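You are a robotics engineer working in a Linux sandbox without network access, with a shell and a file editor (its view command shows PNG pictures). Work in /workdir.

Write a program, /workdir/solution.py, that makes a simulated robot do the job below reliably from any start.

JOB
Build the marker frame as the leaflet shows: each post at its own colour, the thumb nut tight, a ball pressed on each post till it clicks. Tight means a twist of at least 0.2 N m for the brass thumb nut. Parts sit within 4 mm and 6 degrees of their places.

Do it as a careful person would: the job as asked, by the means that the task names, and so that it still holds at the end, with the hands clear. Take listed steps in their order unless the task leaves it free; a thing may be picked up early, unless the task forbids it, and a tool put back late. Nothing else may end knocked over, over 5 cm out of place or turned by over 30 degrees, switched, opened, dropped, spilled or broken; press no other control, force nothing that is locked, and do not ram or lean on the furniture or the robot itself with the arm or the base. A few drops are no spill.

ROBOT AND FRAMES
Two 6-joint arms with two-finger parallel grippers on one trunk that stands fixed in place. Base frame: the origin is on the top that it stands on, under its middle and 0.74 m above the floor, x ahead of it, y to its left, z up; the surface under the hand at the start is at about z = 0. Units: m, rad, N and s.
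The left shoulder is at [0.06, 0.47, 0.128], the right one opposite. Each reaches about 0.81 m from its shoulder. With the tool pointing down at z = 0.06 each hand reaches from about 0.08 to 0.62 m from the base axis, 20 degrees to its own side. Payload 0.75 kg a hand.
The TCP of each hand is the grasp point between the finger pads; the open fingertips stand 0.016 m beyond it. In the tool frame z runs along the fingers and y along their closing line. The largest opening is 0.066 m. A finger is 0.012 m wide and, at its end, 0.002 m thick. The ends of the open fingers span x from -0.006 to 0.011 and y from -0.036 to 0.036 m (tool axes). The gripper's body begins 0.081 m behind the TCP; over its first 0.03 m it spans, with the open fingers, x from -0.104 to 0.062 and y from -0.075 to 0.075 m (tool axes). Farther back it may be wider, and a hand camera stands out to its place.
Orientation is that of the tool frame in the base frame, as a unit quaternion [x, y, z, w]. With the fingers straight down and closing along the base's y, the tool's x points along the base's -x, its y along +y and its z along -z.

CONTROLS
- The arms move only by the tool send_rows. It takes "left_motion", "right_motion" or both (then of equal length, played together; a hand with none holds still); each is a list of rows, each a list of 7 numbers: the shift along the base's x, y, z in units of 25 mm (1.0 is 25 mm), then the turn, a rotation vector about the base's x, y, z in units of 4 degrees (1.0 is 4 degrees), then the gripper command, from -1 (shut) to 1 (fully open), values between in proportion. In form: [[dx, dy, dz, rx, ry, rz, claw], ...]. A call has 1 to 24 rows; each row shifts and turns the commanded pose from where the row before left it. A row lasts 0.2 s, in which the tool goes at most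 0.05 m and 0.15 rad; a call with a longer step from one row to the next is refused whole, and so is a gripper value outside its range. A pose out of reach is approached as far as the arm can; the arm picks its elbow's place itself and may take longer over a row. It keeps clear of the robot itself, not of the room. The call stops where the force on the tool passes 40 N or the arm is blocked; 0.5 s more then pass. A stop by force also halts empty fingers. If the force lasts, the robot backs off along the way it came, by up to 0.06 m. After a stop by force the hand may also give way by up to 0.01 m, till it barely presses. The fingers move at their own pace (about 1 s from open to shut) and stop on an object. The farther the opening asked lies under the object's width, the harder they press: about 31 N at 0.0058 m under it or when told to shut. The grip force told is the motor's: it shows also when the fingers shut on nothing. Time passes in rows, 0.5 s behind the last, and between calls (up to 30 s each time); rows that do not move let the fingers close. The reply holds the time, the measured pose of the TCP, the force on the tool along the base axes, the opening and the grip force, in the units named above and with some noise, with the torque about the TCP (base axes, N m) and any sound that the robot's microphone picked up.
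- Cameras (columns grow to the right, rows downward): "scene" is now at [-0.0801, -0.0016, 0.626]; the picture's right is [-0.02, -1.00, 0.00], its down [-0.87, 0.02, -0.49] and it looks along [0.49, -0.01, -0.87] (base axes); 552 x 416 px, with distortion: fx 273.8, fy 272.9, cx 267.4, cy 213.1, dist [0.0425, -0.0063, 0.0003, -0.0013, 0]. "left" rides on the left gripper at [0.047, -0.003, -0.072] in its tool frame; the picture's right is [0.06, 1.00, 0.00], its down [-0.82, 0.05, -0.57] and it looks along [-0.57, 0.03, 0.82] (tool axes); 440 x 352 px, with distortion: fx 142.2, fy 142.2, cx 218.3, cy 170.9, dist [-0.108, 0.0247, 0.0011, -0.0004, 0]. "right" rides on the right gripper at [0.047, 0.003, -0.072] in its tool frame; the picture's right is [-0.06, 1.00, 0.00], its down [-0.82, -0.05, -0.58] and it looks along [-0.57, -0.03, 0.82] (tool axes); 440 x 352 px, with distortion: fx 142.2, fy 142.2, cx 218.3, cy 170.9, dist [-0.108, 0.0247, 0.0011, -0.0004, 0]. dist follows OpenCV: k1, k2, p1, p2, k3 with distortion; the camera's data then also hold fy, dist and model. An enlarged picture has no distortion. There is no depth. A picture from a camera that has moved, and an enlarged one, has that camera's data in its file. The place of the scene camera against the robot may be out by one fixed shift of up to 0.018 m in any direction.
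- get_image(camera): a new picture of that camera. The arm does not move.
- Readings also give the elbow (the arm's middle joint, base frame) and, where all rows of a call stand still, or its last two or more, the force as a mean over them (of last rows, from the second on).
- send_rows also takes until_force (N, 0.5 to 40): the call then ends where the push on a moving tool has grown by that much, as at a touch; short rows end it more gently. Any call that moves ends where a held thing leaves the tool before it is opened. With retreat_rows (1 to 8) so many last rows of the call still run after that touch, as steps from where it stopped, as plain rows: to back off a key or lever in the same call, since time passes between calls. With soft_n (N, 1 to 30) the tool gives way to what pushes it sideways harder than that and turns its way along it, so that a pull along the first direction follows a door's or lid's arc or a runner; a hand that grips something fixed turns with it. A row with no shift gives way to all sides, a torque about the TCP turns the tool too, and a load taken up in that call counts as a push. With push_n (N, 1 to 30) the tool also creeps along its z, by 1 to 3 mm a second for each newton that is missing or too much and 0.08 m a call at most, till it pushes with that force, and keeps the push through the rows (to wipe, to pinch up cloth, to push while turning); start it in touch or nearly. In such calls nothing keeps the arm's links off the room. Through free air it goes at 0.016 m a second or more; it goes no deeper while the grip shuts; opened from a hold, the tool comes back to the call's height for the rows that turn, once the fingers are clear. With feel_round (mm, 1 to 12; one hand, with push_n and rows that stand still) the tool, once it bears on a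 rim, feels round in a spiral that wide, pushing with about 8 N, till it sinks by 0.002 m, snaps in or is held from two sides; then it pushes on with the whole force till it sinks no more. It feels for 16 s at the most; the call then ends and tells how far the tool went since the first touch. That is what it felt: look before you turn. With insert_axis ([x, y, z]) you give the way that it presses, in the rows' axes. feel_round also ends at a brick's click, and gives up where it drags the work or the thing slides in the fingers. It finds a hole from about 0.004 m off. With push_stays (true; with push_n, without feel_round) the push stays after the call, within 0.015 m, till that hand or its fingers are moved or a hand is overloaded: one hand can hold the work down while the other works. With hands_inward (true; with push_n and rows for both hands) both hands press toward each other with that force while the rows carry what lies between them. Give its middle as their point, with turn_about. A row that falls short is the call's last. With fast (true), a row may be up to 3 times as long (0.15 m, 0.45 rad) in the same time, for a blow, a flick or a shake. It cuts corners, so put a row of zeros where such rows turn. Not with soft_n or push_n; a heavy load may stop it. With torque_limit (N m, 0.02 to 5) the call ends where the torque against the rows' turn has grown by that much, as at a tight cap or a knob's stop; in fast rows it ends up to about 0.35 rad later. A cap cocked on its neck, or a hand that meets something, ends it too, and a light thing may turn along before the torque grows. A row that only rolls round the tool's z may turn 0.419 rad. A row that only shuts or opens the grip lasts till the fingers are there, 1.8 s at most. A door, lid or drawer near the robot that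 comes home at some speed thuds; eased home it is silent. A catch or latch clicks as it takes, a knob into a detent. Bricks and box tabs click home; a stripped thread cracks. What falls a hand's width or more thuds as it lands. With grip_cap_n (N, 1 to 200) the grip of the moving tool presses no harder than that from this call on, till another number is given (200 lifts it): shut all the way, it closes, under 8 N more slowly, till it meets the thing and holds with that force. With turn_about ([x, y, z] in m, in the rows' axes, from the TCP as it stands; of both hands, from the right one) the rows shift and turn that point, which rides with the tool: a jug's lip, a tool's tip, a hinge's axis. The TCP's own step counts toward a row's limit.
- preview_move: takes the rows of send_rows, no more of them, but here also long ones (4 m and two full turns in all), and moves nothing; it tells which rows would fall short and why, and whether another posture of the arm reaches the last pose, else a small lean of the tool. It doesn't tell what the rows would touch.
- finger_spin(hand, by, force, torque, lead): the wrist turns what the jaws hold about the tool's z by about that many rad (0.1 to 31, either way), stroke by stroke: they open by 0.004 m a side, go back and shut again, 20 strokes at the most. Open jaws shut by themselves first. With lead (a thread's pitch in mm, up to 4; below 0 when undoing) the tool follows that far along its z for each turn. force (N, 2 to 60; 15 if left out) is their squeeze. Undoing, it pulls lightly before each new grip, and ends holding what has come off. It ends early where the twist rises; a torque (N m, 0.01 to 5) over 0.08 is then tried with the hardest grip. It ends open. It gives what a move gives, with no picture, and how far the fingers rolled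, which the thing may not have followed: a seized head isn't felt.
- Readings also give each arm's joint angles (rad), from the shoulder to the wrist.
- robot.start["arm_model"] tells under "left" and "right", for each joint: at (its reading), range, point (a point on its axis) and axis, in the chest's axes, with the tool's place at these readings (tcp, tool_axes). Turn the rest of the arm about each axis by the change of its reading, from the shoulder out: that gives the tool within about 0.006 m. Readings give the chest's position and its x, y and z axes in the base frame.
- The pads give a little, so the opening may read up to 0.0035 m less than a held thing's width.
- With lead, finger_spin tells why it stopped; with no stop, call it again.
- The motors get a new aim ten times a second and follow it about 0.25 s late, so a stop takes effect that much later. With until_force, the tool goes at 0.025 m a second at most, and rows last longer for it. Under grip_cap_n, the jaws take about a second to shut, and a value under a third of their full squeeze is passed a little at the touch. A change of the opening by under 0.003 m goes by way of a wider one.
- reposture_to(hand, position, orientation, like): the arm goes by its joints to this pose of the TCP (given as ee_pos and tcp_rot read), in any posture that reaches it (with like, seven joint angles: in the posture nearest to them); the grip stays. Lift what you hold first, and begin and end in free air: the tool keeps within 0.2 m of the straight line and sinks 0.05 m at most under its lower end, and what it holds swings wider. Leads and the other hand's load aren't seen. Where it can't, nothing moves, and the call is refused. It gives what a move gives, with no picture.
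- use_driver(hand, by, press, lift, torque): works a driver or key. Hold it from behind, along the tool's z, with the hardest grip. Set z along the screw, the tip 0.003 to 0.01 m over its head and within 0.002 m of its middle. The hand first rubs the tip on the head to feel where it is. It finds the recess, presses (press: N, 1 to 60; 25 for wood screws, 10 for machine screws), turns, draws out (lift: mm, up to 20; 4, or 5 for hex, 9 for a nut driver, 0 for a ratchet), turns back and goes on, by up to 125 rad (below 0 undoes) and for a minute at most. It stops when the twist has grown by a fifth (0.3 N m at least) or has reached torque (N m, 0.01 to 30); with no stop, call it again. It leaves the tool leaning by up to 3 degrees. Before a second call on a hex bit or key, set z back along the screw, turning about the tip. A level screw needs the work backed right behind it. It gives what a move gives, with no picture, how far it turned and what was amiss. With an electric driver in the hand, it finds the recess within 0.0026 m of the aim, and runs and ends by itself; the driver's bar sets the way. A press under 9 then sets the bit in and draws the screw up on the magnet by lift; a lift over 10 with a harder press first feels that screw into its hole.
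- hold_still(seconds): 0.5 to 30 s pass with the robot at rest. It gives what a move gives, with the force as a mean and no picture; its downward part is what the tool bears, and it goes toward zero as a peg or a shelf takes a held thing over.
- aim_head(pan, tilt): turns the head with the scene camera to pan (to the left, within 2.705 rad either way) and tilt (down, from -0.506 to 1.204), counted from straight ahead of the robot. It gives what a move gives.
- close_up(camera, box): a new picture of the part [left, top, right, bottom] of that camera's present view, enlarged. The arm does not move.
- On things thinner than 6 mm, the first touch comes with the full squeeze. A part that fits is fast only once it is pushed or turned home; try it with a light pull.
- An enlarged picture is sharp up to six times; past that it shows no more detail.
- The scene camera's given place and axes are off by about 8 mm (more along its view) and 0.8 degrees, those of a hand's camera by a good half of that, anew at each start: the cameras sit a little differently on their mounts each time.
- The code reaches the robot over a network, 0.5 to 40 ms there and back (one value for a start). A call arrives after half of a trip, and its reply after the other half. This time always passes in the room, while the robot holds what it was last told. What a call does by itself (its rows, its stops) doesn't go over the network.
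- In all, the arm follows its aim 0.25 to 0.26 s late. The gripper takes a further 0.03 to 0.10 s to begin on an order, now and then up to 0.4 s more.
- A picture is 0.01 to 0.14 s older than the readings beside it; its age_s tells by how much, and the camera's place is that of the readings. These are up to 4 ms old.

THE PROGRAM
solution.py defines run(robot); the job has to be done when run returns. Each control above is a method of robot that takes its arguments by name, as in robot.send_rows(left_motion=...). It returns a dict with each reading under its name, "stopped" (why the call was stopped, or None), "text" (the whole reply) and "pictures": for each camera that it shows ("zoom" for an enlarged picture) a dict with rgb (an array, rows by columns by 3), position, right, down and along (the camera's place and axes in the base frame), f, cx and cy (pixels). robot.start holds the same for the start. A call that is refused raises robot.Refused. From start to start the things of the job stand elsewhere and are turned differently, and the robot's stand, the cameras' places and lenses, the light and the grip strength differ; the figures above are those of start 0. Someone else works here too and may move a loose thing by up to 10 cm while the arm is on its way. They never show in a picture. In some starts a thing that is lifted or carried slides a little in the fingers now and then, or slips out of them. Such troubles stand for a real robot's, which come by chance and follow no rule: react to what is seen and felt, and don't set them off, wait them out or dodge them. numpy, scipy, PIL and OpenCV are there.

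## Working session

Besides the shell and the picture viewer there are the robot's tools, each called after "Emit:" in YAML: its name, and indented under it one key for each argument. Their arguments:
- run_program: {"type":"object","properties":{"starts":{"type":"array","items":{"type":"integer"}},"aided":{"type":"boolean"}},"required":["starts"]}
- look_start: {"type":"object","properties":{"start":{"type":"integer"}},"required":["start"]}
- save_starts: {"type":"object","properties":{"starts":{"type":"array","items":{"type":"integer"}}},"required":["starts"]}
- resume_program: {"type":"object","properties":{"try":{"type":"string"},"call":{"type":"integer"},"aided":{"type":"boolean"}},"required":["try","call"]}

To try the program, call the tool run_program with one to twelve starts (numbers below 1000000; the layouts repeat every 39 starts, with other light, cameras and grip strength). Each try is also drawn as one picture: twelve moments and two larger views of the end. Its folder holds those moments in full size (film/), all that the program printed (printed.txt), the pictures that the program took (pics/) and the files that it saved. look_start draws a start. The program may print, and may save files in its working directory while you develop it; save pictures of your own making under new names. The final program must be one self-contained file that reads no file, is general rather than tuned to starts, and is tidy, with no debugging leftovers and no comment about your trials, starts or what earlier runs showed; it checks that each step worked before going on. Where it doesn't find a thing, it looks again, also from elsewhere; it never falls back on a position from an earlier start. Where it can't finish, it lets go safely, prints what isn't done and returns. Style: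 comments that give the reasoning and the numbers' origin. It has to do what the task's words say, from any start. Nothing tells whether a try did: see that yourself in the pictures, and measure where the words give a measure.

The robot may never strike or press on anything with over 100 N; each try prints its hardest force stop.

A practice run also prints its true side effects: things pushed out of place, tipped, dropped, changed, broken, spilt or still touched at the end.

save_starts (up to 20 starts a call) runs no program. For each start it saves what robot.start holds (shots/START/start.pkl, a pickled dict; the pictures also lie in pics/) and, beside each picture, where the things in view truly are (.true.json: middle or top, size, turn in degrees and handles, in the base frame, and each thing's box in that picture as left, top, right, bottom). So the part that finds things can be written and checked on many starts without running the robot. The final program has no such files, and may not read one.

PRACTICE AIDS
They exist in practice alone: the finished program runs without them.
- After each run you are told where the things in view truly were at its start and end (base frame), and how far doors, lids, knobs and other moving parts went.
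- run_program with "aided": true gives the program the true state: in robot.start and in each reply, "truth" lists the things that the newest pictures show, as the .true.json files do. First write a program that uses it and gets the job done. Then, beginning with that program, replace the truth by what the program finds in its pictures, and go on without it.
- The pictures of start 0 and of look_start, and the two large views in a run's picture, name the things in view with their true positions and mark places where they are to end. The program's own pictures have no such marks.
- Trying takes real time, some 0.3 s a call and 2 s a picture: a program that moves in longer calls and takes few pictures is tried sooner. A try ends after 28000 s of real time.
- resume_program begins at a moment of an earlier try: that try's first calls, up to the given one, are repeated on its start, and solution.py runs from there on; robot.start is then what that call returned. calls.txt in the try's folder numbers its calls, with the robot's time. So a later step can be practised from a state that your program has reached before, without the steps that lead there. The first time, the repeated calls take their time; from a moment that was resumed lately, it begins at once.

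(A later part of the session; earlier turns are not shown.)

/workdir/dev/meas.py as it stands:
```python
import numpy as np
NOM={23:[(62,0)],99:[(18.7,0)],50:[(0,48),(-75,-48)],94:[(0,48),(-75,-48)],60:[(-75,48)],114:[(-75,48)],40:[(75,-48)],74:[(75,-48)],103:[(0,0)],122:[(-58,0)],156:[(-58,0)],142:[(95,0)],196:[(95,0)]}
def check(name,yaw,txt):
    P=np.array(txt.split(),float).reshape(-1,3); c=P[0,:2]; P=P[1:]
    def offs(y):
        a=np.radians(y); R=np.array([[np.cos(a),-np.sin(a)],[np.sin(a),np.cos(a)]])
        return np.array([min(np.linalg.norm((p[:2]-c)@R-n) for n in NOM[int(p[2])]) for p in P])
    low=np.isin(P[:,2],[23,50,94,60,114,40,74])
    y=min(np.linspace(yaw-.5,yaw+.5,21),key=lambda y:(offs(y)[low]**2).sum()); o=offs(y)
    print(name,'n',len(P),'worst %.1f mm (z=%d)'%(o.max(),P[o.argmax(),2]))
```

Emit:
run_program:
  starts: [186,187,188,189,190,191,192,193,194,195,196,197]

```text
start 186: the program ran to its end; ended at 1272 s after 1139 calls; force stops 0; side effects: none; picture: runs/041_start186/film.png
truly, at the start (base frame, m): marker plate middle [0.197, 0.009, 0.055], turned -27.0 degrees; bubble level middle [0.416, 0.181, 0.009], turned 131.0 degrees; cross bar middle [0.071, -0.232, 0.015], turned 103.0 degrees; medium blue post middle [0.206, 0.261, 0.04], turned -83.0 degrees; short yellow post middle [0.2, 0.306, 0.03], turned -83.0 degrees; long red post middle [0.301, 0.227, 0.05], turned -83.0 degrees; medium blue post middle [0.295, 0.272, 0.04], turned -83.0 degrees; short yellow post middle [0.211, 0.216, 0.03], turned -83.0 degrees; long red post middle [0.29, 0.317, 0.05], turned -83.0 degrees; brass thumb nut middle [0.168, -0.254, 0.007], turned -64.0 degrees; marker ball middle [0.169, -0.185, 0.015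], turned -53.0 degrees; marker ball middle [0.253, -0.197, 0.025], turned -96.0 degrees; marker ball middle [0.193, -0.239, 0.014], turned -168.0 degrees; marker ball middle [0.308, -0.153, 0.025], turned -96.0 degrees; marker ball middle [0.303, -0.203, 0.025], turned -96.0 degrees; marker ball middle [0.291, -0.302, 0.025], turned -132.0 degrees
truly, at the end (base frame, m): marker plate middle [0.197, 0.009, 0.055], turned -27.0 degrees; bubble level middle [0.253, -0.019, 0.023], turned -18.0 degrees; cross bar middle [0.214, 0.0, 0.099], turned -27.0 degrees; medium blue post middle [0.219, 0.052, 0.05], turned -171.0 degrees; short yellow post middle [0.145, 0.035, 0.122], turned -94.0 degrees; long red post middle [0.152, 0.086, 0.06], turned -107.0 degrees; medium blue post middle [0.109, 0.0, 0.05], turned -110.0 degrees; short yellow post middle [0.243, -0.068, 0.04], turned -95.0 degrees; long red post middle [0.282, -0.034, 0.142], turned -154.0 degrees; brass thumb nut middle [0.197, 0.009, 0.103], turned 116.0 degrees; marker ball middle [0.282, -0.034, 0.196], turned -109.0 degrees; marker ball middle [0.243, -0.068, 0.074], turned -63.0 degrees; marker ball middle [0.145, 0.035, 0.156], turned -92.0 degrees; marker ball middle [0.152, 0.086, 0.114], turned -78.0 degrees; marker ball middle [0.219, 0.052, 0.094], turned -48.0 degrees; marker ball middle [0.109, 0.0, 0.094], turned -54.0 degrees
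Setback: the ball lies otherwise than it seemed from afar
The marker frame is built.

start 187: the program ran to its end; ended at 1183 s after 1051 calls; force stops 0; side effects: none; picture: runs/041_start187/film.png
truly, at the start (base frame, m): marker plate middle [0.178, 0.014, 0.055], turned -6.0 degrees; bubble level middle [0.176, 0.348, 0.009], turned 30.0 degrees; cross bar middle [0.408, -0.281, 0.015], turned -101.0 degrees; medium blue post middle [0.127, 0.225, 0.04], turned -86.0 degrees; short yellow post middle [0.124, 0.27, 0.03], turned -86.0 degrees; long red post middle [0.221, 0.187, 0.05], turned -86.0 degrees; medium blue post middle [0.217, 0.232, 0.04], turned -86.0 degrees; short yellow post middle [0.131, 0.18, 0.03], turned -86.0 degrees; long red post middle [0.214, 0.277, 0.05], turned -86.0 degrees; brass thumb nut middle [0.16, -0.385, 0.007], turned 103.0 degrees; marker ball middle [0.195, -0.103, 0.015], turned 12.0 degrees; marker ball middle [0.124, -0.191, 0.015], turned -13.0 degrees; marker ball middle [0.161, -0.333, 0.015], turned 66.0 degrees; marker ball middle [0.309, -0.011, 0.015], turned 180.0 degrees; marker ball middle [0.27, -0.2, 0.025], turned -90.0 degrees; marker ball middle [0.272, -0.292, 0.025], turned -6.0 degrees
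truly, at the end (base frame, m): marker plate middle [0.178, 0.014, 0.055], turned -6.0 degrees; bubble level middle [0.24, 0.008, 0.023], turned 39.0 degrees; cross bar middle [0.197, 0.012, 0.099], turned -7.0 degrees; medium blue post middle [0.184, 0.062, 0.05], turned -107.0 degrees; long red post middle [0.109, 0.07, 0.06], turned -108.0 degrees; medium blue post middle [0.099, -0.026, 0.05], turned -62.0 degrees; long red post middle [0.273, 0.003, 0.142], turned -92.0 degrees; brass thumb nut middle [0.178, 0.014, 0.103], turned 111.0 degrees; marker ball middle [0.109, 0.07, 0.114], turned -8.0 degrees; marker ball middle [0.273, 0.003, 0.196], turned -80.0 degrees; marker ball middle [0.121, 0.02, 0.156], turned -31.0 degrees; marker ball middle [0.184, 0.062, 0.094], turned 158.0 degrees; marker ball middle [0.247, -0.042, 0.074], turned -51.0 degrees; marker ball middle [0.099, -0.026, 0.094], turned 77.0 degrees; flat sieve middle [0.28, -0.57, 0.02], turned -90.0 degrees; sieve rest middle [0.28, -0.558, 0.007], turned -90.0 degrees
The marker frame is built.

start 188: the program ran to its end; ended at 1188 s after 1171 calls; force stops 0; side effects: none; picture: runs/041_start188/film.png
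truly, at the start (base frame, m): marker plate middle [0.271, 0.133, 0.055], turned -154.0 degrees; bubble level middle [0.356, -0.027, 0.019], turned 154.0 degrees; cross bar middle [0.263, -0.282, 0.015], turned -173.0 degrees; medium blue post middle [0.266, 0.371, 0.04], turned -77.0 degrees; short yellow post middle [0.256, 0.415, 0.03], turned -77.0 degrees; long red post middle [0.364, 0.348, 0.05], turned -77.0 degrees; medium blue post middle [0.354, 0.392, 0.04], turned -77.0 degrees; short yellow post middle [0.277, 0.327, 0.03], turned -77.0 degrees; long red post middle [0.344, 0.435, 0.05], turned -77.0 degrees; brass thumb nut middle [0.265, -0.201, 0.017], turned -88.0 degrees; marker ball middle [0.064, 0.082, 0.015], turned -165.0 degrees; marker ball middle [0.09, -0.035, 0.015], turned -130.0 degrees; marker ball middle [0.238, -0.147, 0.025], turned -88.0 degrees; marker ball middle [0.232, -0.022, 0.025], turned 36.0 degrees; marker ball middle [0.286, -0.095, 0.025], turned -88.0 degrees; marker ball middle [0.288, -0.145, 0.025], turned -88.0 degrees
truly, at the end (base frame, m): marker plate middle [0.271, 0.133, 0.055], turned -154.0 degrees; bubble level middle [0.215, 0.105, 0.023], turned -120.0 degrees; cross bar middle [0.254, 0.124, 0.099], turned -154.0 degrees; medium blue post middle [0.292, 0.09, 0.05], turned -113.0 degrees; short yellow post middle [0.323, 0.158, 0.122], turned -96.0 degrees; long red post middle [0.186, 0.091, 0.142], turned -140.0 degrees; medium blue post middle [0.317, 0.209, 0.05], turned -81.0 degrees; short yellow post middle [0.182, 0.143, 0.04], turned -111.0 degrees; long red post middle [0.359, 0.123, 0.06], turned -95.0 degrees; brass thumb nut middle [0.271, 0.133, 0.103], turned 26.0 degrees; marker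 ball middle [0.182, 0.143, 0.074], turned -154.0 degrees; marker ball middle [0.317, 0.209, 0.094], turned -14.0 degrees; marker ball middle [0.185, 0.091, 0.196], turned -92.0 degrees; marker ball middle [0.359, 0.123, 0.114], turned 17.0 degrees; marker ball middle [0.292, 0.09, 0.094], turned -77.0 degrees; marker ball middle [0.323, 0.158, 0.156], turned -62.0 degrees
Setback: the ball is not where it was seen
The marker frame is built.

start 189: the program ran to its end; ended at 1150 s after 1018 calls; force stops 0; side effects: none; picture: runs/041_start189/film.png
truly, at the start (base frame, m): marker plate middle [0.293, -0.017, 0.055], turned 11.0 degrees; bubble level middle [0.146, 0.097, 0.009], turned 60.0 degrees; cross bar middle [0.418, -0.349, 0.024], turned -55.0 degrees; medium blue post middle [0.286, 0.316, 0.04], turned -120.0 degrees; short yellow post middle [0.308, 0.355, 0.03], turned -120.0 degrees; long red post middle [0.342, 0.233, 0.05], turned -120.0 degrees; medium blue post middle [0.364, 0.272, 0.04], turned -120.0 degrees; short yellow post middle [0.264, 0.277, 0.03], turned -120.0 degrees; long red post middle [0.386, 0.311, 0.05], turned -120.0 degrees; brass thumb nut middle [0.188, -0.349, 0.007], turned -97.0 degrees; marker ball middle [0.257, -0.19, 0.025], turned -82.0 degrees; marker ball middle [0.146, -0.158, 0.015], turned 161.0 degrees; marker ball middle [0.182, -0.217, 0.015], turned 31.0 degrees; marker ball middle [0.307, -0.184, 0.025], turned -82.0 degrees; marker ball middle [0.313, -0.233, 0.025], turned -82.0 degrees; marker ball middle [0.32, -0.283, 0.025], turned -82.0 degrees
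truly, at the end (base frame, m): marker plate middle [0.293, -0.017, 0.055], turned 11.0 degrees; bubble level middle [0.353, -0.005, 0.023], turned -63.0 degrees; cross bar middle [0.31, -0.014, 0.099], turned 11.0 degrees; medium blue post middle [0.283, 0.03, 0.05], turned -168.0 degrees; short yellow post middle [0.375, -0.05, 0.04], turned 116.0 degrees; long red post middle [0.209, 0.015, 0.06], turned -109.0 degrees; medium blue post middle [0.228, -0.079, 0.05], turned 160.0 degrees; short yellow post middle [0.235, -0.028, 0.122], turned -170.0 degrees; long red post middle [0.386, 0.001, 0.142], turned -96.0 degrees; brass thumb nut middle [0.293, -0.017, 0.103], turned -9.0 degrees; marker ball middle [0.375, -0.049, 0.074], turned -115.0 degrees; marker ball middle [0.386, 0.001, 0.196], turned -174.0 degrees; marker ball middle [0.235, -0.028, 0.156], turned -18.0 degrees; marker ball middle [0.283, 0.03, 0.094], turned -40.0 degrees; marker ball middle [0.209, 0.015, 0.114], turned -87.0 degrees; marker ball middle [0.228, -0.079, 0.094], turned -9.0 degrees
Setback: the level is not where it was seen
The marker frame is built.

start 190: the program ran to its end; ended at 1188 s after 1091 calls; force stops 0; side effects: none; picture: runs/041_start190/film.png
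truly, at the start (base frame, m): marker plate middle [0.227, 0.017, 0.055], turned -5.0 degrees; bubble level middle [0.157, 0.222, 0.009], turned 162.0 degrees; cross bar middle [0.417, -0.096, 0.015], turned 81.0 degrees; medium blue post middle [0.255, 0.251, 0.04], turned -73.0 degrees; short yellow post middle [0.242, 0.294, 0.03], turned -73.0 degrees; long red post middle [0.354, 0.234, 0.05], turned -73.0 degrees; medium blue post middle [0.341, 0.277, 0.04], turned -73.0 degrees; short yellow post middle [0.268, 0.208, 0.03], turned -73.0 degrees; long red post middle [0.328, 0.32, 0.05], turned -73.0 degrees; brass thumb nut middle [0.27, -0.29, 0.017], turned 138.0 degrees; marker ball middle [0.16, -0.135, 0.015], turned -163.0 degrees; marker ball middle [0.111, -0.198, 0.015], turned 175.0 degrees; marker ball middle [0.052, -0.197, 0.015], turned -117.0 degrees; marker ball middle [0.3, -0.099, 0.025], turned -8.0 degrees; marker ball middle [0.28, -0.172, 0.025], turned -92.0 degrees; marker ball middle [0.278, -0.222, 0.025], turned -92.0 degrees
truly, at the end (base frame, m): marker plate middle [0.227, 0.017, 0.055], turned -5.0 degrees; bubble level middle [0.289, 0.011, 0.023], turned 6.0 degrees; cross bar middle [0.245, 0.015, 0.099], turned -5.0 degrees; medium blue post middle [0.148, -0.025, 0.05], turned -77.0 degrees; short yellow post middle [0.298, -0.038, 0.04], turned -63.0 degrees; long red post middle [0.322, 0.008, 0.142], turned -94.0 degrees; medium blue post middle [0.231, 0.064, 0.05], turned -123.0 degrees; short yellow post middle [0.169, 0.022, 0.122], turned -92.0 degrees; long red post middle [0.157, 0.071, 0.06], turned -124.0 degrees; brass thumb nut middle [0.227, 0.017, 0.103], turned -30.0 degrees; marker ball middle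 [0.169, 0.022, 0.156], turned -109.0 degrees; marker ball middle [0.148, -0.025, 0.094], turned 126.0 degrees; marker ball middle [0.322, 0.008, 0.196], turned 87.0 degrees; marker ball middle [0.157, 0.071, 0.114], turned 45.0 degrees; marker ball middle [0.231, 0.064, 0.094], turned -68.0 degrees; marker ball middle [0.298, -0.038, 0.074], turned -52.0 degrees
Setback: the ball lies otherwise than it seemed from afar
The marker frame is built.

start 191: the program ran to its end; ended at 1283 s after 1102 calls; force stops 0; side effects: none; picture: runs/041_start191/film.png
truly, at the start (base frame, m): marker plate middle [0.212, 0.07, 0.055], turned -122.0 degrees; bubble level middle [0.38, 0.273, 0.009], turned 114.0 degrees; cross bar middle [0.429, -0.114, 0.015], turned 115.0 degrees; medium blue post middle [0.208, 0.332, 0.04], turned -89.0 degrees; short yellow post middle [0.207, 0.377, 0.03], turned -89.0 degrees; long red post middle [0.298, 0.288, 0.05], turned -89.0 degrees; medium blue post middle [0.298, 0.333, 0.04], turned -89.0 degrees; short yellow post middle [0.208, 0.287, 0.03], turned -89.0 degrees; long red post middle [0.297, 0.378, 0.05], turned -89.0 degrees; brass thumb nut middle [0.246, -0.346, 0.007], turned 162.0 degrees; marker ball middle [0.12, -0.109, 0.015], turned -170.0 degrees; marker ball middle [0.142, -0.205, 0.015], turned -46.0 degrees; marker ball middle [0.22, -0.2, 0.025], turned -90.0 degrees; marker ball middle [0.286, -0.078, 0.025], turned -21.0 degrees; marker ball middle [0.27, -0.15, 0.025], turned -90.0 degrees; marker ball middle [0.27, -0.2, 0.025], turned -90.0 degrees
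truly, at the end (base frame, m): marker plate middle [0.212, 0.07, 0.055], turned -122.0 degrees; bubble level middle [0.179, 0.017, 0.023], turned -141.0 degrees; cross bar middle [0.203, 0.054, 0.099], turned -122.0 degrees; medium blue post middle [0.211, 0.158, 0.05], turned -91.0 degrees; short yellow post middle [0.243, 0.118, 0.122], turned -120.0 degrees; long red post middle [0.293, 0.108, 0.06], turned -91.0 degrees; medium blue post middle [0.253, 0.044, 0.05], turned -43.0 degrees; short yellow post middle [0.132, 0.031, 0.04], turned -106.0 degrees; long red post middle [0.162, -0.011, 0.142], turned -154.0 degrees; brass thumb nut middle [0.212, 0.07, 0.103], turned -153.0 degrees; marker ball middle [0.253, 0.044, 0.094], turned -140.0 degrees; marker ball middle [0.243, 0.118, 0.156], turned 74.0 degrees; marker ball middle [0.162, -0.011, 0.196], turned -31.0 degrees; marker ball middle [0.293, 0.108, 0.114], turned -52.0 degrees; marker ball middle [0.132, 0.031, 0.074], turned -62.0 degrees; marker ball middle [0.211, 0.158, 0.094], turned 163.0 degrees
Setback: the level is not where it was seen
The marker frame is built.

start 192: the program ran to its end; ended at 1220 s after 1026 calls; force stops 0; side effects: none; picture: runs/041_start192/film.png
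truly, at the start (base frame, m): marker plate middle [0.26, 0.04, 0.055], turned -102.0 degrees; bubble level middle [0.142, 0.065, 0.009], turned 83.0 degrees; cross bar middle [0.4, 0.106, 0.015], turned 93.0 degrees; medium blue post middle [0.186, 0.285, 0.04], turned -72.0 degrees; short yellow post middle [0.172, 0.327, 0.03], turned -72.0 degrees; long red post middle [0.285, 0.27, 0.05], turned -72.0 degrees; medium blue post middle [0.271, 0.312, 0.04], turned -72.0 degrees; short yellow post middle [0.199, 0.242, 0.03], turned -72.0 degrees; long red post middle [0.257, 0.355, 0.05], turned -72.0 degrees; brass thumb nut middle [0.279, -0.381, 0.007], turned 6.0 degrees; marker ball middle [0.104, -0.164, 0.015], turned 154.0 degrees; marker ball middle [0.28, -0.179, 0.025], turned -117.0 degrees; marker ball middle [0.16, -0.3, 0.015], turned 35.0 degrees; marker ball middle [0.338, -0.127, 0.025], turned -104.0 degrees; marker ball middle [0.324, -0.202, 0.025], turned -117.0 degrees; marker ball middle [0.31, -0.272, 0.025], turned -149.0 degrees
truly, at the end (base frame, m): marker plate middle [0.26, 0.04, 0.055], turned -102.0 degrees; bubble level middle [0.248, -0.021, 0.023], turned 71.0 degrees; cross bar middle [0.256, 0.021, 0.099], turned -102.0 degrees; medium blue post middle [0.228, 0.123, 0.05], turned -68.0 degrees; short yellow post middle [0.272, 0.096, 0.122], turned 155.0 degrees; long red post middle [0.322, 0.103, 0.06], turned -52.0 degrees; medium blue post middle [0.307, 0.03, 0.05], turned -40.0 degrees; short yellow post middle [0.198, -0.025, 0.04], turned -83.0 degrees; long red post middle [0.241, -0.054, 0.142], turned 156.0 degrees; brass thumb nut middle [0.26, 0.04, 0.103], turned -145.0 degrees; marker ball middle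 [0.241, -0.054, 0.196], turned -173.0 degrees; marker ball middle [0.307, 0.03, 0.094], turned -100.0 degrees; marker ball middle [0.272, 0.096, 0.156], turned 141.0 degrees; marker ball middle [0.322, 0.103, 0.114], turned 139.0 degrees; marker ball middle [0.198, -0.025, 0.074], turned -68.0 degrees; marker ball middle [0.228, 0.123, 0.094], turned -56.0 degrees
The marker frame is built.

start 193: the program ran to its end; ended at 1278 s after 1164 calls; force stops 0; side effects: none; picture: runs/041_start193/film.png
truly, at the start (base frame, m): marker plate middle [0.337, 0.096, 0.055], turned 158.0 degrees; bubble level middle [0.168, 0.227, 0.009], turned -2.0 degrees; cross bar middle [0.426, -0.286, 0.021], turned 134.0 degrees; medium blue post middle [0.3, 0.327, 0.04], turned -74.0 degrees; short yellow post middle [0.288, 0.37, 0.03], turned -74.0 degrees; long red post middle [0.399, 0.308, 0.05], turned -74.0 degrees; medium blue post middle [0.387, 0.351, 0.04], turned -74.0 degrees; short yellow post middle [0.312, 0.284, 0.03], turned -74.0 degrees; long red post middle [0.375, 0.394, 0.05], turned -74.0 degrees; brass thumb nut middle [0.107, -0.216, 0.007], turned -96.0 degrees; marker ball middle [0.142, -0.09, 0.015], turned -67.0 degrees; marker ball middle [0.236, -0.195, 0.025], turned -81.0 degrees; marker ball middle [0.073, -0.096, 0.015], turned -80.0 degrees; marker ball middle [0.151, -0.016, 0.015], turned 141.0 degrees; marker ball middle [0.285, -0.187, 0.025], turned -81.0 degrees; marker ball middle [0.293, -0.236, 0.025], turned -81.0 degrees
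truly, at the end (base frame, m): marker plate middle [0.337, 0.096, 0.055], turned 158.0 degrees; bubble level middle [0.28, 0.12, 0.023], turned -35.0 degrees; cross bar middle [0.32, 0.104, 0.099], turned 157.0 degrees; medium blue post middle [0.319, 0.052, 0.05], turned -157.0 degrees; short yellow post middle [0.391, 0.074, 0.122], turned -97.0 degrees; long red post middle [0.249, 0.133, 0.142], turned -113.0 degrees; medium blue post middle [0.424, 0.113, 0.05], turned -96.0 degrees; short yellow post middle [0.286, 0.169, 0.04], turned -111.0 degrees; long red post middle [0.388, 0.024, 0.06], turned -128.0 degrees; brass thumb nut middle [0.337, 0.096, 0.103], turned -73.0 degrees; marker ball middle [0.388, 0.024, 0.114], turned -45.0 degrees; marker ball middle [0.286, 0.169, 0.074], turned 47.0 degrees; marker ball middle [0.319, 0.052, 0.094], turned -58.0 degrees; marker ball middle [0.391, 0.074, 0.156], turned 163.0 degrees; marker ball middle [0.424, 0.113, 0.094], turned -102.0 degrees; marker ball middle [0.249, 0.133, 0.196], turned 59.0 degrees
Setback: the ball lies otherwise than it seemed from afar
The marker frame is built.

start 194: the program ran to its end; ended at 1142 s after 1009 calls; force stops 0; side effects: none; picture: runs/041_start194/film.png
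truly, at the start (base frame, m): marker plate middle [0.258, 0.028, 0.055], turned -86.0 degrees; bubble level middle [0.398, 0.029, 0.009], turned 174.0 degrees; cross bar middle [0.42, -0.31, 0.02], turned -73.0 degrees; medium blue post middle [0.16, 0.271, 0.04], turned -63.0 degrees; short yellow post middle [0.14, 0.312, 0.03], turned -63.0 degrees; long red post middle [0.261, 0.271, 0.05], turned -63.0 degrees; medium blue post middle [0.241, 0.312, 0.04], turned -63.0 degrees; short yellow post middle [0.18, 0.231, 0.03], turned -63.0 degrees; long red post middle [0.221, 0.352, 0.05], turned -63.0 degrees; brass thumb nut middle [0.299, -0.35, 0.017], turned 105.0 degrees; marker ball middle [0.142, -0.118, 0.015], turned -15.0 degrees; marker ball middle [0.06, -0.098, 0.015], turned -71.0 degrees; marker ball middle [0.116, -0.186, 0.015], turned 128.0 degrees; marker ball middle [0.236, -0.115, 0.015], turned -132.0 degrees; marker ball middle [0.304, -0.23, 0.025], turned -95.0 degrees; marker ball middle [0.299, -0.28, 0.025], turned -95.0 degrees
truly, at the end (base frame, m): marker plate middle [0.258, 0.028, 0.055], turned -86.0 degrees; bubble level middle [0.262, -0.033, 0.023], turned -108.0 degrees; cross bar middle [0.259, 0.01, 0.099], turned -86.0 degrees; medium blue post middle [0.205, 0.1, 0.05], turned -57.0 degrees; short yellow post middle [0.254, 0.086, 0.122], turned -179.0 degrees; long red post middle [0.301, 0.107, 0.06], turned -73.0 degrees; medium blue post middle [0.305, 0.031, 0.05], turned -13.0 degrees; short yellow post middle [0.215, -0.05, 0.04], turned -77.0 degrees; long red post middle [0.264, -0.067, 0.142], turned 136.0 degrees; brass thumb nut middle [0.258, 0.028, 0.103], turned -68.0 degrees; marker ball middle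 [0.301, 0.107, 0.114], turned 4.0 degrees; marker ball middle [0.215, -0.05, 0.074], turned -68.0 degrees; marker ball middle [0.254, 0.086, 0.156], turned 163.0 degrees; marker ball middle [0.305, 0.031, 0.094], turned -143.0 degrees; marker ball middle [0.205, 0.1, 0.094], turned -118.0 degrees; marker ball middle [0.264, -0.067, 0.196], turned -31.0 degrees
The marker frame is built.

start 195: the program ran to its end; ended at 1176 s after 1084 calls; force stops 0; side effects: none; picture: runs/041_start195/film.png
truly, at the start (base frame, m): marker plate middle [0.311, 0.036, 0.055], turned -5.0 degrees; bubble level middle [0.412, 0.227, 0.009], turned 167.0 degrees; cross bar middle [0.394, -0.27, 0.015], turned 84.0 degrees; medium blue post middle [0.188, 0.253, 0.04], turned -74.0 degrees; short yellow post middle [0.175, 0.296, 0.03], turned -74.0 degrees; long red post middle [0.287, 0.234, 0.05], turned -74.0 degrees; medium blue post middle [0.274, 0.277, 0.04], turned -74.0 degrees; short yellow post middle [0.2, 0.209, 0.03], turned -74.0 degrees; long red post middle [0.262, 0.321, 0.05], turned -74.0 degrees; brass thumb nut middle [0.242, -0.372, 0.007], turned -90.0 degrees; marker ball middle [0.102, -0.083, 0.015], turned 171.0 degrees; marker ball middle [0.133, -0.221, 0.015], turned -135.0 degrees; marker ball middle [0.223, -0.296, 0.025], turned -156.0 degrees; marker ball middle [0.198, -0.071, 0.015], turned -87.0 degrees; marker ball middle [0.272, -0.226, 0.025], turned -113.0 degrees; marker ball middle [0.28, -0.309, 0.025], turned 69.0 degrees
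truly, at the end (base frame, m): marker plate middle [0.311, 0.036, 0.055], turned -5.0 degrees; bubble level middle [0.372, 0.03, 0.023], turned 11.0 degrees; cross bar middle [0.33, 0.034, 0.099], turned -5.0 degrees; medium blue post middle [0.315, 0.084, 0.05], turned -107.0 degrees; short yellow post middle [0.253, 0.041, 0.122], turned -78.0 degrees; long red post middle [0.24, 0.091, 0.06], turned -62.0 degrees; medium blue post middle [0.232, -0.005, 0.05], turned -79.0 degrees; short yellow post middle [0.381, -0.019, 0.04], turned -50.0 degrees; long red post middle [0.406, 0.028, 0.142], turned -152.0 degrees; brass thumb nut middle [0.311, 0.036, 0.103], turned 47.0 degrees; marker ball middle [0.315, 0.084, 0.094], turned -163.0 degrees; marker ball middle [0.253, 0.041, 0.156], turned -65.0 degrees; marker ball middle [0.406, 0.028, 0.196], turned 95.0 degrees; marker ball middle [0.24, 0.091, 0.114], turned -77.0 degrees; marker ball middle [0.381, -0.019, 0.074], turned -74.0 degrees; marker ball middle [0.232, -0.005, 0.094], turned 154.0 degrees
The marker frame is built.

start 196: the program ran to its end; ended at 1250 s after 1203 calls; force stops 0; side effects: none; picture: runs/041_start196/film.png
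truly, at the start (base frame, m): marker plate middle [0.22, 0.034, 0.055], turned 90.0 degrees; bubble level middle [0.207, 0.385, 0.009], turned 102.0 degrees; cross bar middle [0.39, -0.195, 0.025], turned 81.0 degrees; medium blue post middle [0.25, 0.266, 0.04], turned -87.0 degrees; short yellow post middle [0.248, 0.311, 0.03], turned -87.0 degrees; long red post middle [0.343, 0.226, 0.05], turned -87.0 degrees; medium blue post middle [0.34, 0.271, 0.04], turned -87.0 degrees; short yellow post middle [0.253, 0.221, 0.03], turned -87.0 degrees; long red post middle [0.337, 0.316, 0.05], turned -87.0 degrees; brass thumb nut middle [0.019, -0.151, 0.007], turned -147.0 degrees; marker ball middle [0.105, -0.063, 0.015], turned -144.0 degrees; marker ball middle [0.067, -0.136, 0.015], turned 107.0 degrees; marker ball middle [0.244, -0.251, 0.025], turned -104.0 degrees; marker ball middle [0.316, -0.143, 0.025], turned 8.0 degrees; marker ball middle [0.305, -0.215, 0.025], turned -104.0 degrees; marker ball middle [0.293, -0.263, 0.025], turned -104.0 degrees
truly, at the end (base frame, m): marker plate middle [0.22, 0.034, 0.055], turned 90.0 degrees; bubble level middle [0.22, 0.096, 0.023], turned 130.0 degrees; cross bar middle [0.221, 0.052, 0.099], turned 90.0 degrees; medium blue post middle [0.268, -0.041, 0.05], turned -87.0 degrees; short yellow post middle [0.22, -0.024, 0.122], turned -59.0 degrees; long red post middle [0.221, 0.129, 0.142], turned -101.0 degrees; medium blue post middle [0.172, 0.034, 0.05], turned -56.0 degrees; short yellow post middle [0.268, 0.109, 0.04], turned -88.0 degrees; long red post middle [0.172, -0.041, 0.06], turned -104.0 degrees; brass thumb nut middle [0.22, 0.034, 0.103], turned -26.0 degrees; marker ball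 middle [0.221, 0.129, 0.196], turned -84.0 degrees; marker ball middle [0.268, 0.109, 0.074], turned 137.0 degrees; marker ball middle [0.22, -0.024, 0.156], turned -45.0 degrees; marker ball middle [0.172, -0.041, 0.114], turned 83.0 degrees; marker ball middle [0.172, 0.034, 0.094], turned -133.0 degrees; marker ball middle [0.268, -0.041, 0.094], turned -45.0 degrees
Setback: the level is not where it was seen
The marker frame is built.

start 197: the program ran to its end; ended at 1348 s after 1175 calls; force stops 0; side effects: none; picture: runs/041_start197/film.png
truly, at the start (base frame, m): marker plate middle [0.286, 0.047, 0.055], turned -95.0 degrees; bubble level middle [0.363, 0.238, 0.009], turned -103.0 degrees; cross bar middle [0.419, -0.196, 0.015], turned -72.0 degrees; medium blue post middle [0.19, 0.303, 0.04], turned -80.0 degrees; short yellow post middle [0.182, 0.347, 0.03], turned -80.0 degrees; long red post middle [0.286, 0.275, 0.05], turned -80.0 degrees; medium blue post middle [0.278, 0.319, 0.04], turned -80.0 degrees; short yellow post middle [0.198, 0.259, 0.03], turned -80.0 degrees; long red post middle [0.27, 0.363, 0.05], turned -80.0 degrees; brass thumb nut middle [0.195, -0.327, 0.013], turned 175.0 degrees; marker ball middle [0.105, 0.026, 0.015], turned 20.0 degrees; marker ball middle [0.065, -0.156, 0.015], turned 115.0 degrees; marker ball middle [0.099, -0.27, 0.015], turned -152.0 degrees; marker ball middle [0.27, -0.132, 0.025], turned -93.0 degrees; marker ball middle [0.267, -0.182, 0.025], turned -93.0 degrees; marker ball middle [0.264, -0.232, 0.025], turned -93.0 degrees
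truly, at the end (base frame, m): marker plate middle [0.286, 0.047, 0.055], turned -95.0 degrees; bubble level middle [0.28, -0.015, 0.023], turned 11.0 degrees; cross bar middle [0.284, 0.028, 0.099], turned -96.0 degrees; medium blue post middle [0.245, 0.126, 0.05], turned -82.0 degrees; short yellow post middle [0.291, 0.104, 0.122], turned 32.0 degrees; long red post middle [0.341, 0.117, 0.06], turned -86.0 degrees; medium blue post middle [0.333, 0.042, 0.05], turned -24.0 degrees; short yellow post middle [0.231, -0.024, 0.04], turned -84.0 degrees; long red post middle [0.276, -0.048, 0.142], turned -39.0 degrees; brass thumb nut middle [0.286, 0.047, 0.103], turned 116.0 degrees; marker ball middle [0.341, 0.117, 0.114], turned 59.0 degrees; marker ball middle [0.333, 0.042, 0.094], turned 169.0 degrees; marker ball middle [0.291, 0.104, 0.156], turned -53.0 degrees; marker ball middle [0.231, -0.024, 0.074], turned -84.0 degrees; marker ball middle [0.245, 0.126, 0.094], turned 53.0 degrees; marker ball middle [0.276, -0.048, 0.196], turned -37.0 degrees
The marker frame is built.
```

```bash
cd /workdir/dev; cat > m041.py <<'EOF'
from meas import check
check(186,-27,'197 9 55 253 -19 23 214 0 99 219 52 50 145 35 122 152 86 60 109 0 50 243 -68 40 282 -34 142 197 9 103 282 -34 196 243 -68 74 145 35 156 152 86 114 219 52 94 109 0 94')
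check(187,-6,'178 14 55 240 8 23 197 12 99 184 62 50 109 70 60 99 -26 50 273 3 142 178 14 103 109 70 114 273 3 196 121 20 156 184 62 94 247 -42 74 99 -26 94')
check(188,-154,'271 133 55 215 105 23 254 124 99 292 90 50 323 158 122 186 91 142 317 209 50 182 143 40 359 123 60 271 133 103 182 143 74 317 209 94 185 91 196 359 123 114 292 90 94 323 158 156')
check(189,11,'293 -17 55 353 -5 23 310 -14 99 283 30 50 375 -50 40 209 15 60 228 -79 50 235 -28 122 386 1 142 293 -17 103 375 -49 74 386 1 196 235 -28 156 283 30 94 209 15 114 228 -79 94')
check(190,-5,'227 17 55 289 11 23 245 15 99 148 -25 50 298 -38 40 322 8 142 231 64 50 169 22 122 157 71 60 227 17 103 169 22 156 148 -25 94 322 8 196 157 71 114 231 64 94 298 -38 74')
check(191,-122,'212 70 55 179 17 23 203 54 99 211 158 50 243 118 122 293 108 60 253 44 50 132 31 40 162 -11 142 212 70 103 253 44 94 243 118 156 162 -11 196 293 108 114 132 31 74 211 158 94')
check(192,-102,'260 40 55 248 -21 23 256 21 99 228 123 50 272 96 122 322 103 60 307 30 50 198 -25 40 241 -54 142 260 40 103 241 -54 196 307 30 94 272 96 156 322 103 114 198 -25 74 228 123 94')
check(193,158,'337 96 55 280 120 23 320 104 99 319 52 50 391 74 122 249 133 142 424 113 50 286 169 40 388 24 60 337 96 103 388 24 114 286 169 74 319 52 94 391 74 156 424 113 94 249 133 196')
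check(194,-86,'258 28 55 262 -33 23 259 10 99 205 100 50 254 86 122 301 107 60 305 31 50 215 -50 40 264 -67 142 258 28 103 301 107 114 215 -50 74 254 86 156 305 31 94 205 100 94 264 -67 196')
check(195,-5,'311 36 55 372 30 23 330 34 99 315 84 50 253 41 122 240 91 60 232 -5 50 381 -19 40 406 28 142 311 36 103 315 84 94 253 41 156 406 28 196 240 91 114 381 -19 74 232 -5 94')
check(196,90,'220 34 55 220 96 23 221 52 99 268 -41 50 220 -24 122 221 129 142 172 34 50 268 109 40 172 -41 60 220 34 103 221 129 196 268 109 74 220 -24 156 172 -41 114 172 34 94 268 -41 94')
check(197,-95,'286 47 55 280 -15 23 284 28 99 245 126 50 291 104 122 341 117 60 333 42 50 231 -24 40 276 -48 142 286 47 103 341 117 114 333 42 94 291 104 156 231 -24 74 245 126 94 276 -48 196')
EOF
python3 m041.py; cd ..; cmp solution.py dev/solution_041.py && echo same; ls runs/041_start187 runs/041_start187/film; for s in 186 187 188 189 190 191 192 193 194 195 196 197; do echo -n "$s thud:"; grep -c -i "thud" runs/041_start$s/calls.txt; done; head -5 runs/041_start187/calls.txt
```

```text
186 n 15 worst 0.8 mm (z=40)
187 n 13 worst 0.9 mm (z=142)
188 n 15 worst 0.8 mm (z=99)
189 n 15 worst 1.5 mm (z=99)
190 n 15 worst 0.9 mm (z=142)
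191 n 15 worst 1.3 mm (z=122)
192 n 15 worst 1.1 mm (z=40)
193 n 15 worst 1.3 mm (z=142)
194 n 15 worst 1.0 mm (z=60)
195 n 15 worst 0.8 mm (z=23)
196 n 15 worst 1.2 mm (z=99)
197 n 15 worst 1.2 mm (z=142)
same
runs/041_start187:
calls.txt
film
film.png
pics
printed.txt
solution.py

runs/041_start187/film:
00_0s.png
01_40s.png
02_87s.png
03_136s.png
04_194s.png
05_273s.png
06_417s.png
07_576s.png
08_710s.png
09_830s.png
10_1022s.png
11_1183s.png
186 thud:0
187 thud:0
188 thud:0
189 thud:0
190 thud:0
191 thud:0
192 thud:0
193 thud:0
194 thud:0
195 thud:0
196 thud:0
197 thud:0
1 0.0 s close_up
2 0.1 s close_up
3 2.4 s send_rows
4 4.9 s send_rows
5 8.3 s send_rows
```

View /workdir/runs/041_start187/film.png

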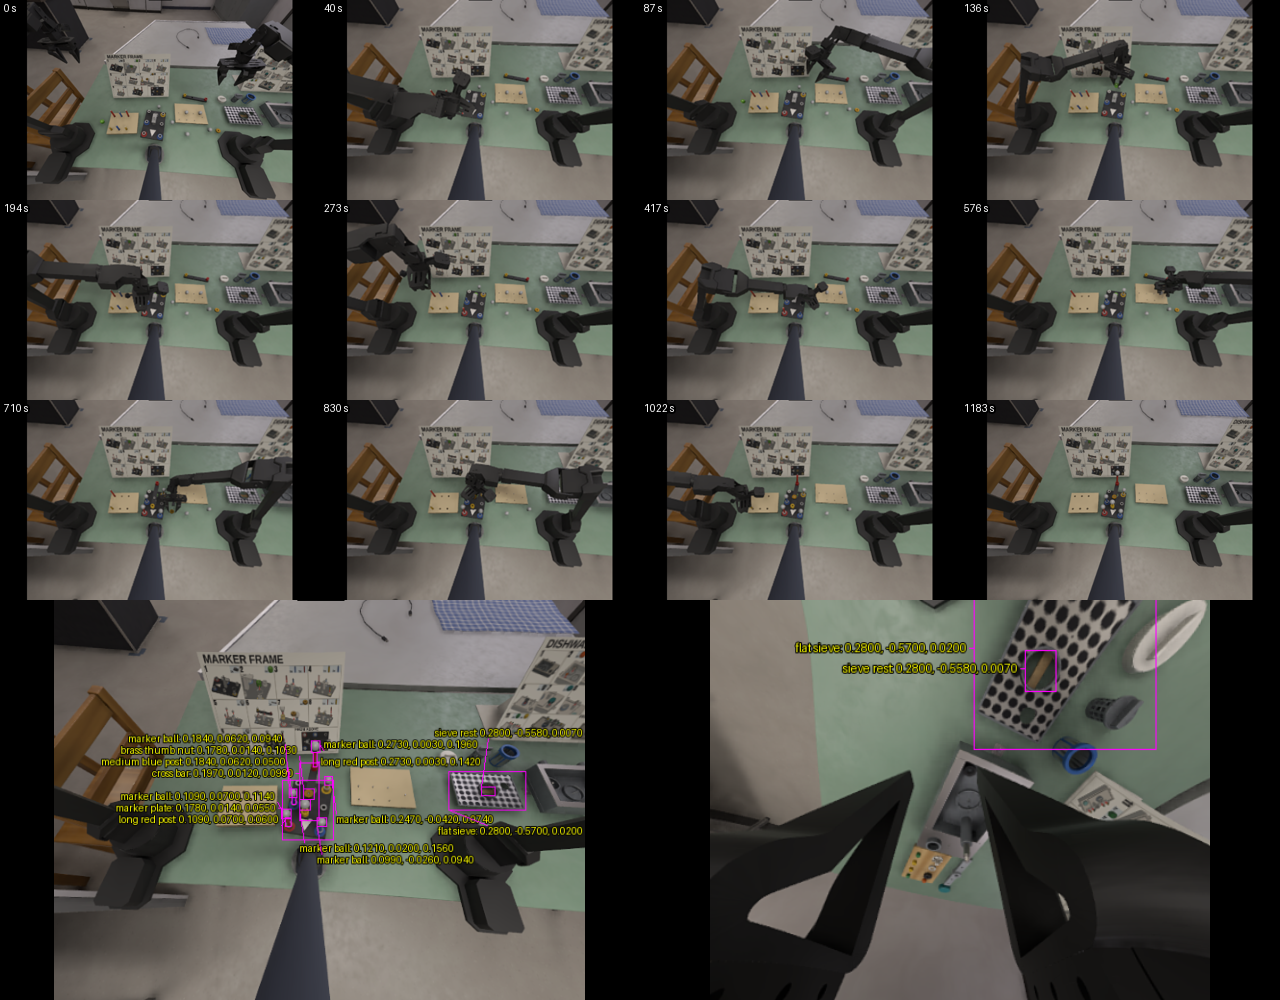

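```bash
cd /workdir; python3 - <<'EOF'
import glob,cv2,numpy as np
tiles=[]
for s in range(186,198):
    f=sorted(glob.glob(f'runs/041_start{s}/film/*.png'))[-1]
    im=cv2.imread(f); h,w=im.shape[:2]
    c=cv2.resize(im[int(h*.2):int(h*.72),int(w*.2):int(w*.8)],(440,288),interpolation=cv2.INTER_CUBIC)
    cv2.putText(c,str(s),(4,18),0,.6,(0,255,255),2); tiles.append(c)
cv2.imwrite('dev/ends041.png',np.vstack([np.hstack(tiles[i:i+3]) for i in range(0,12,3)]))
EOF
cat runs/041_start*/printed.txt | sort | uniq -c; grep -n -i "start [0-9]\|trial\|earlier run\|debug" solution.py | head
```

```text
      1 Setback: the ball is not where it was seen
      3 Setback: the ball lies otherwise than it seemed from afar
      3 Setback: the level is not where it was seen
     12 The marker frame is built.
```

View /workdir/dev/ends041.png

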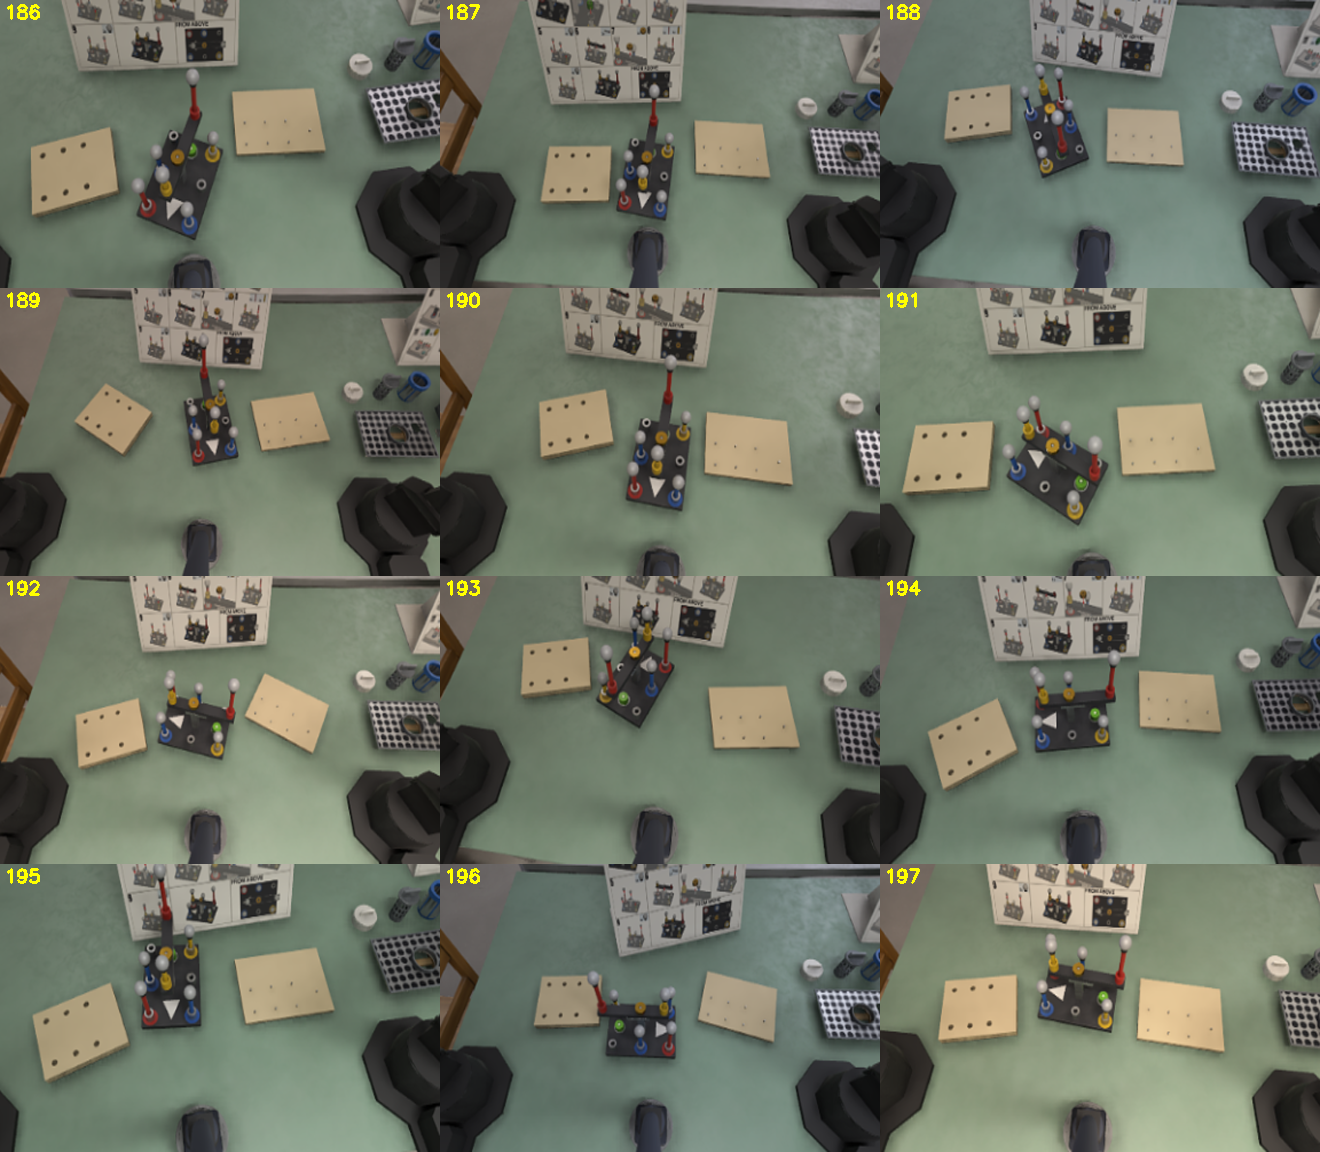

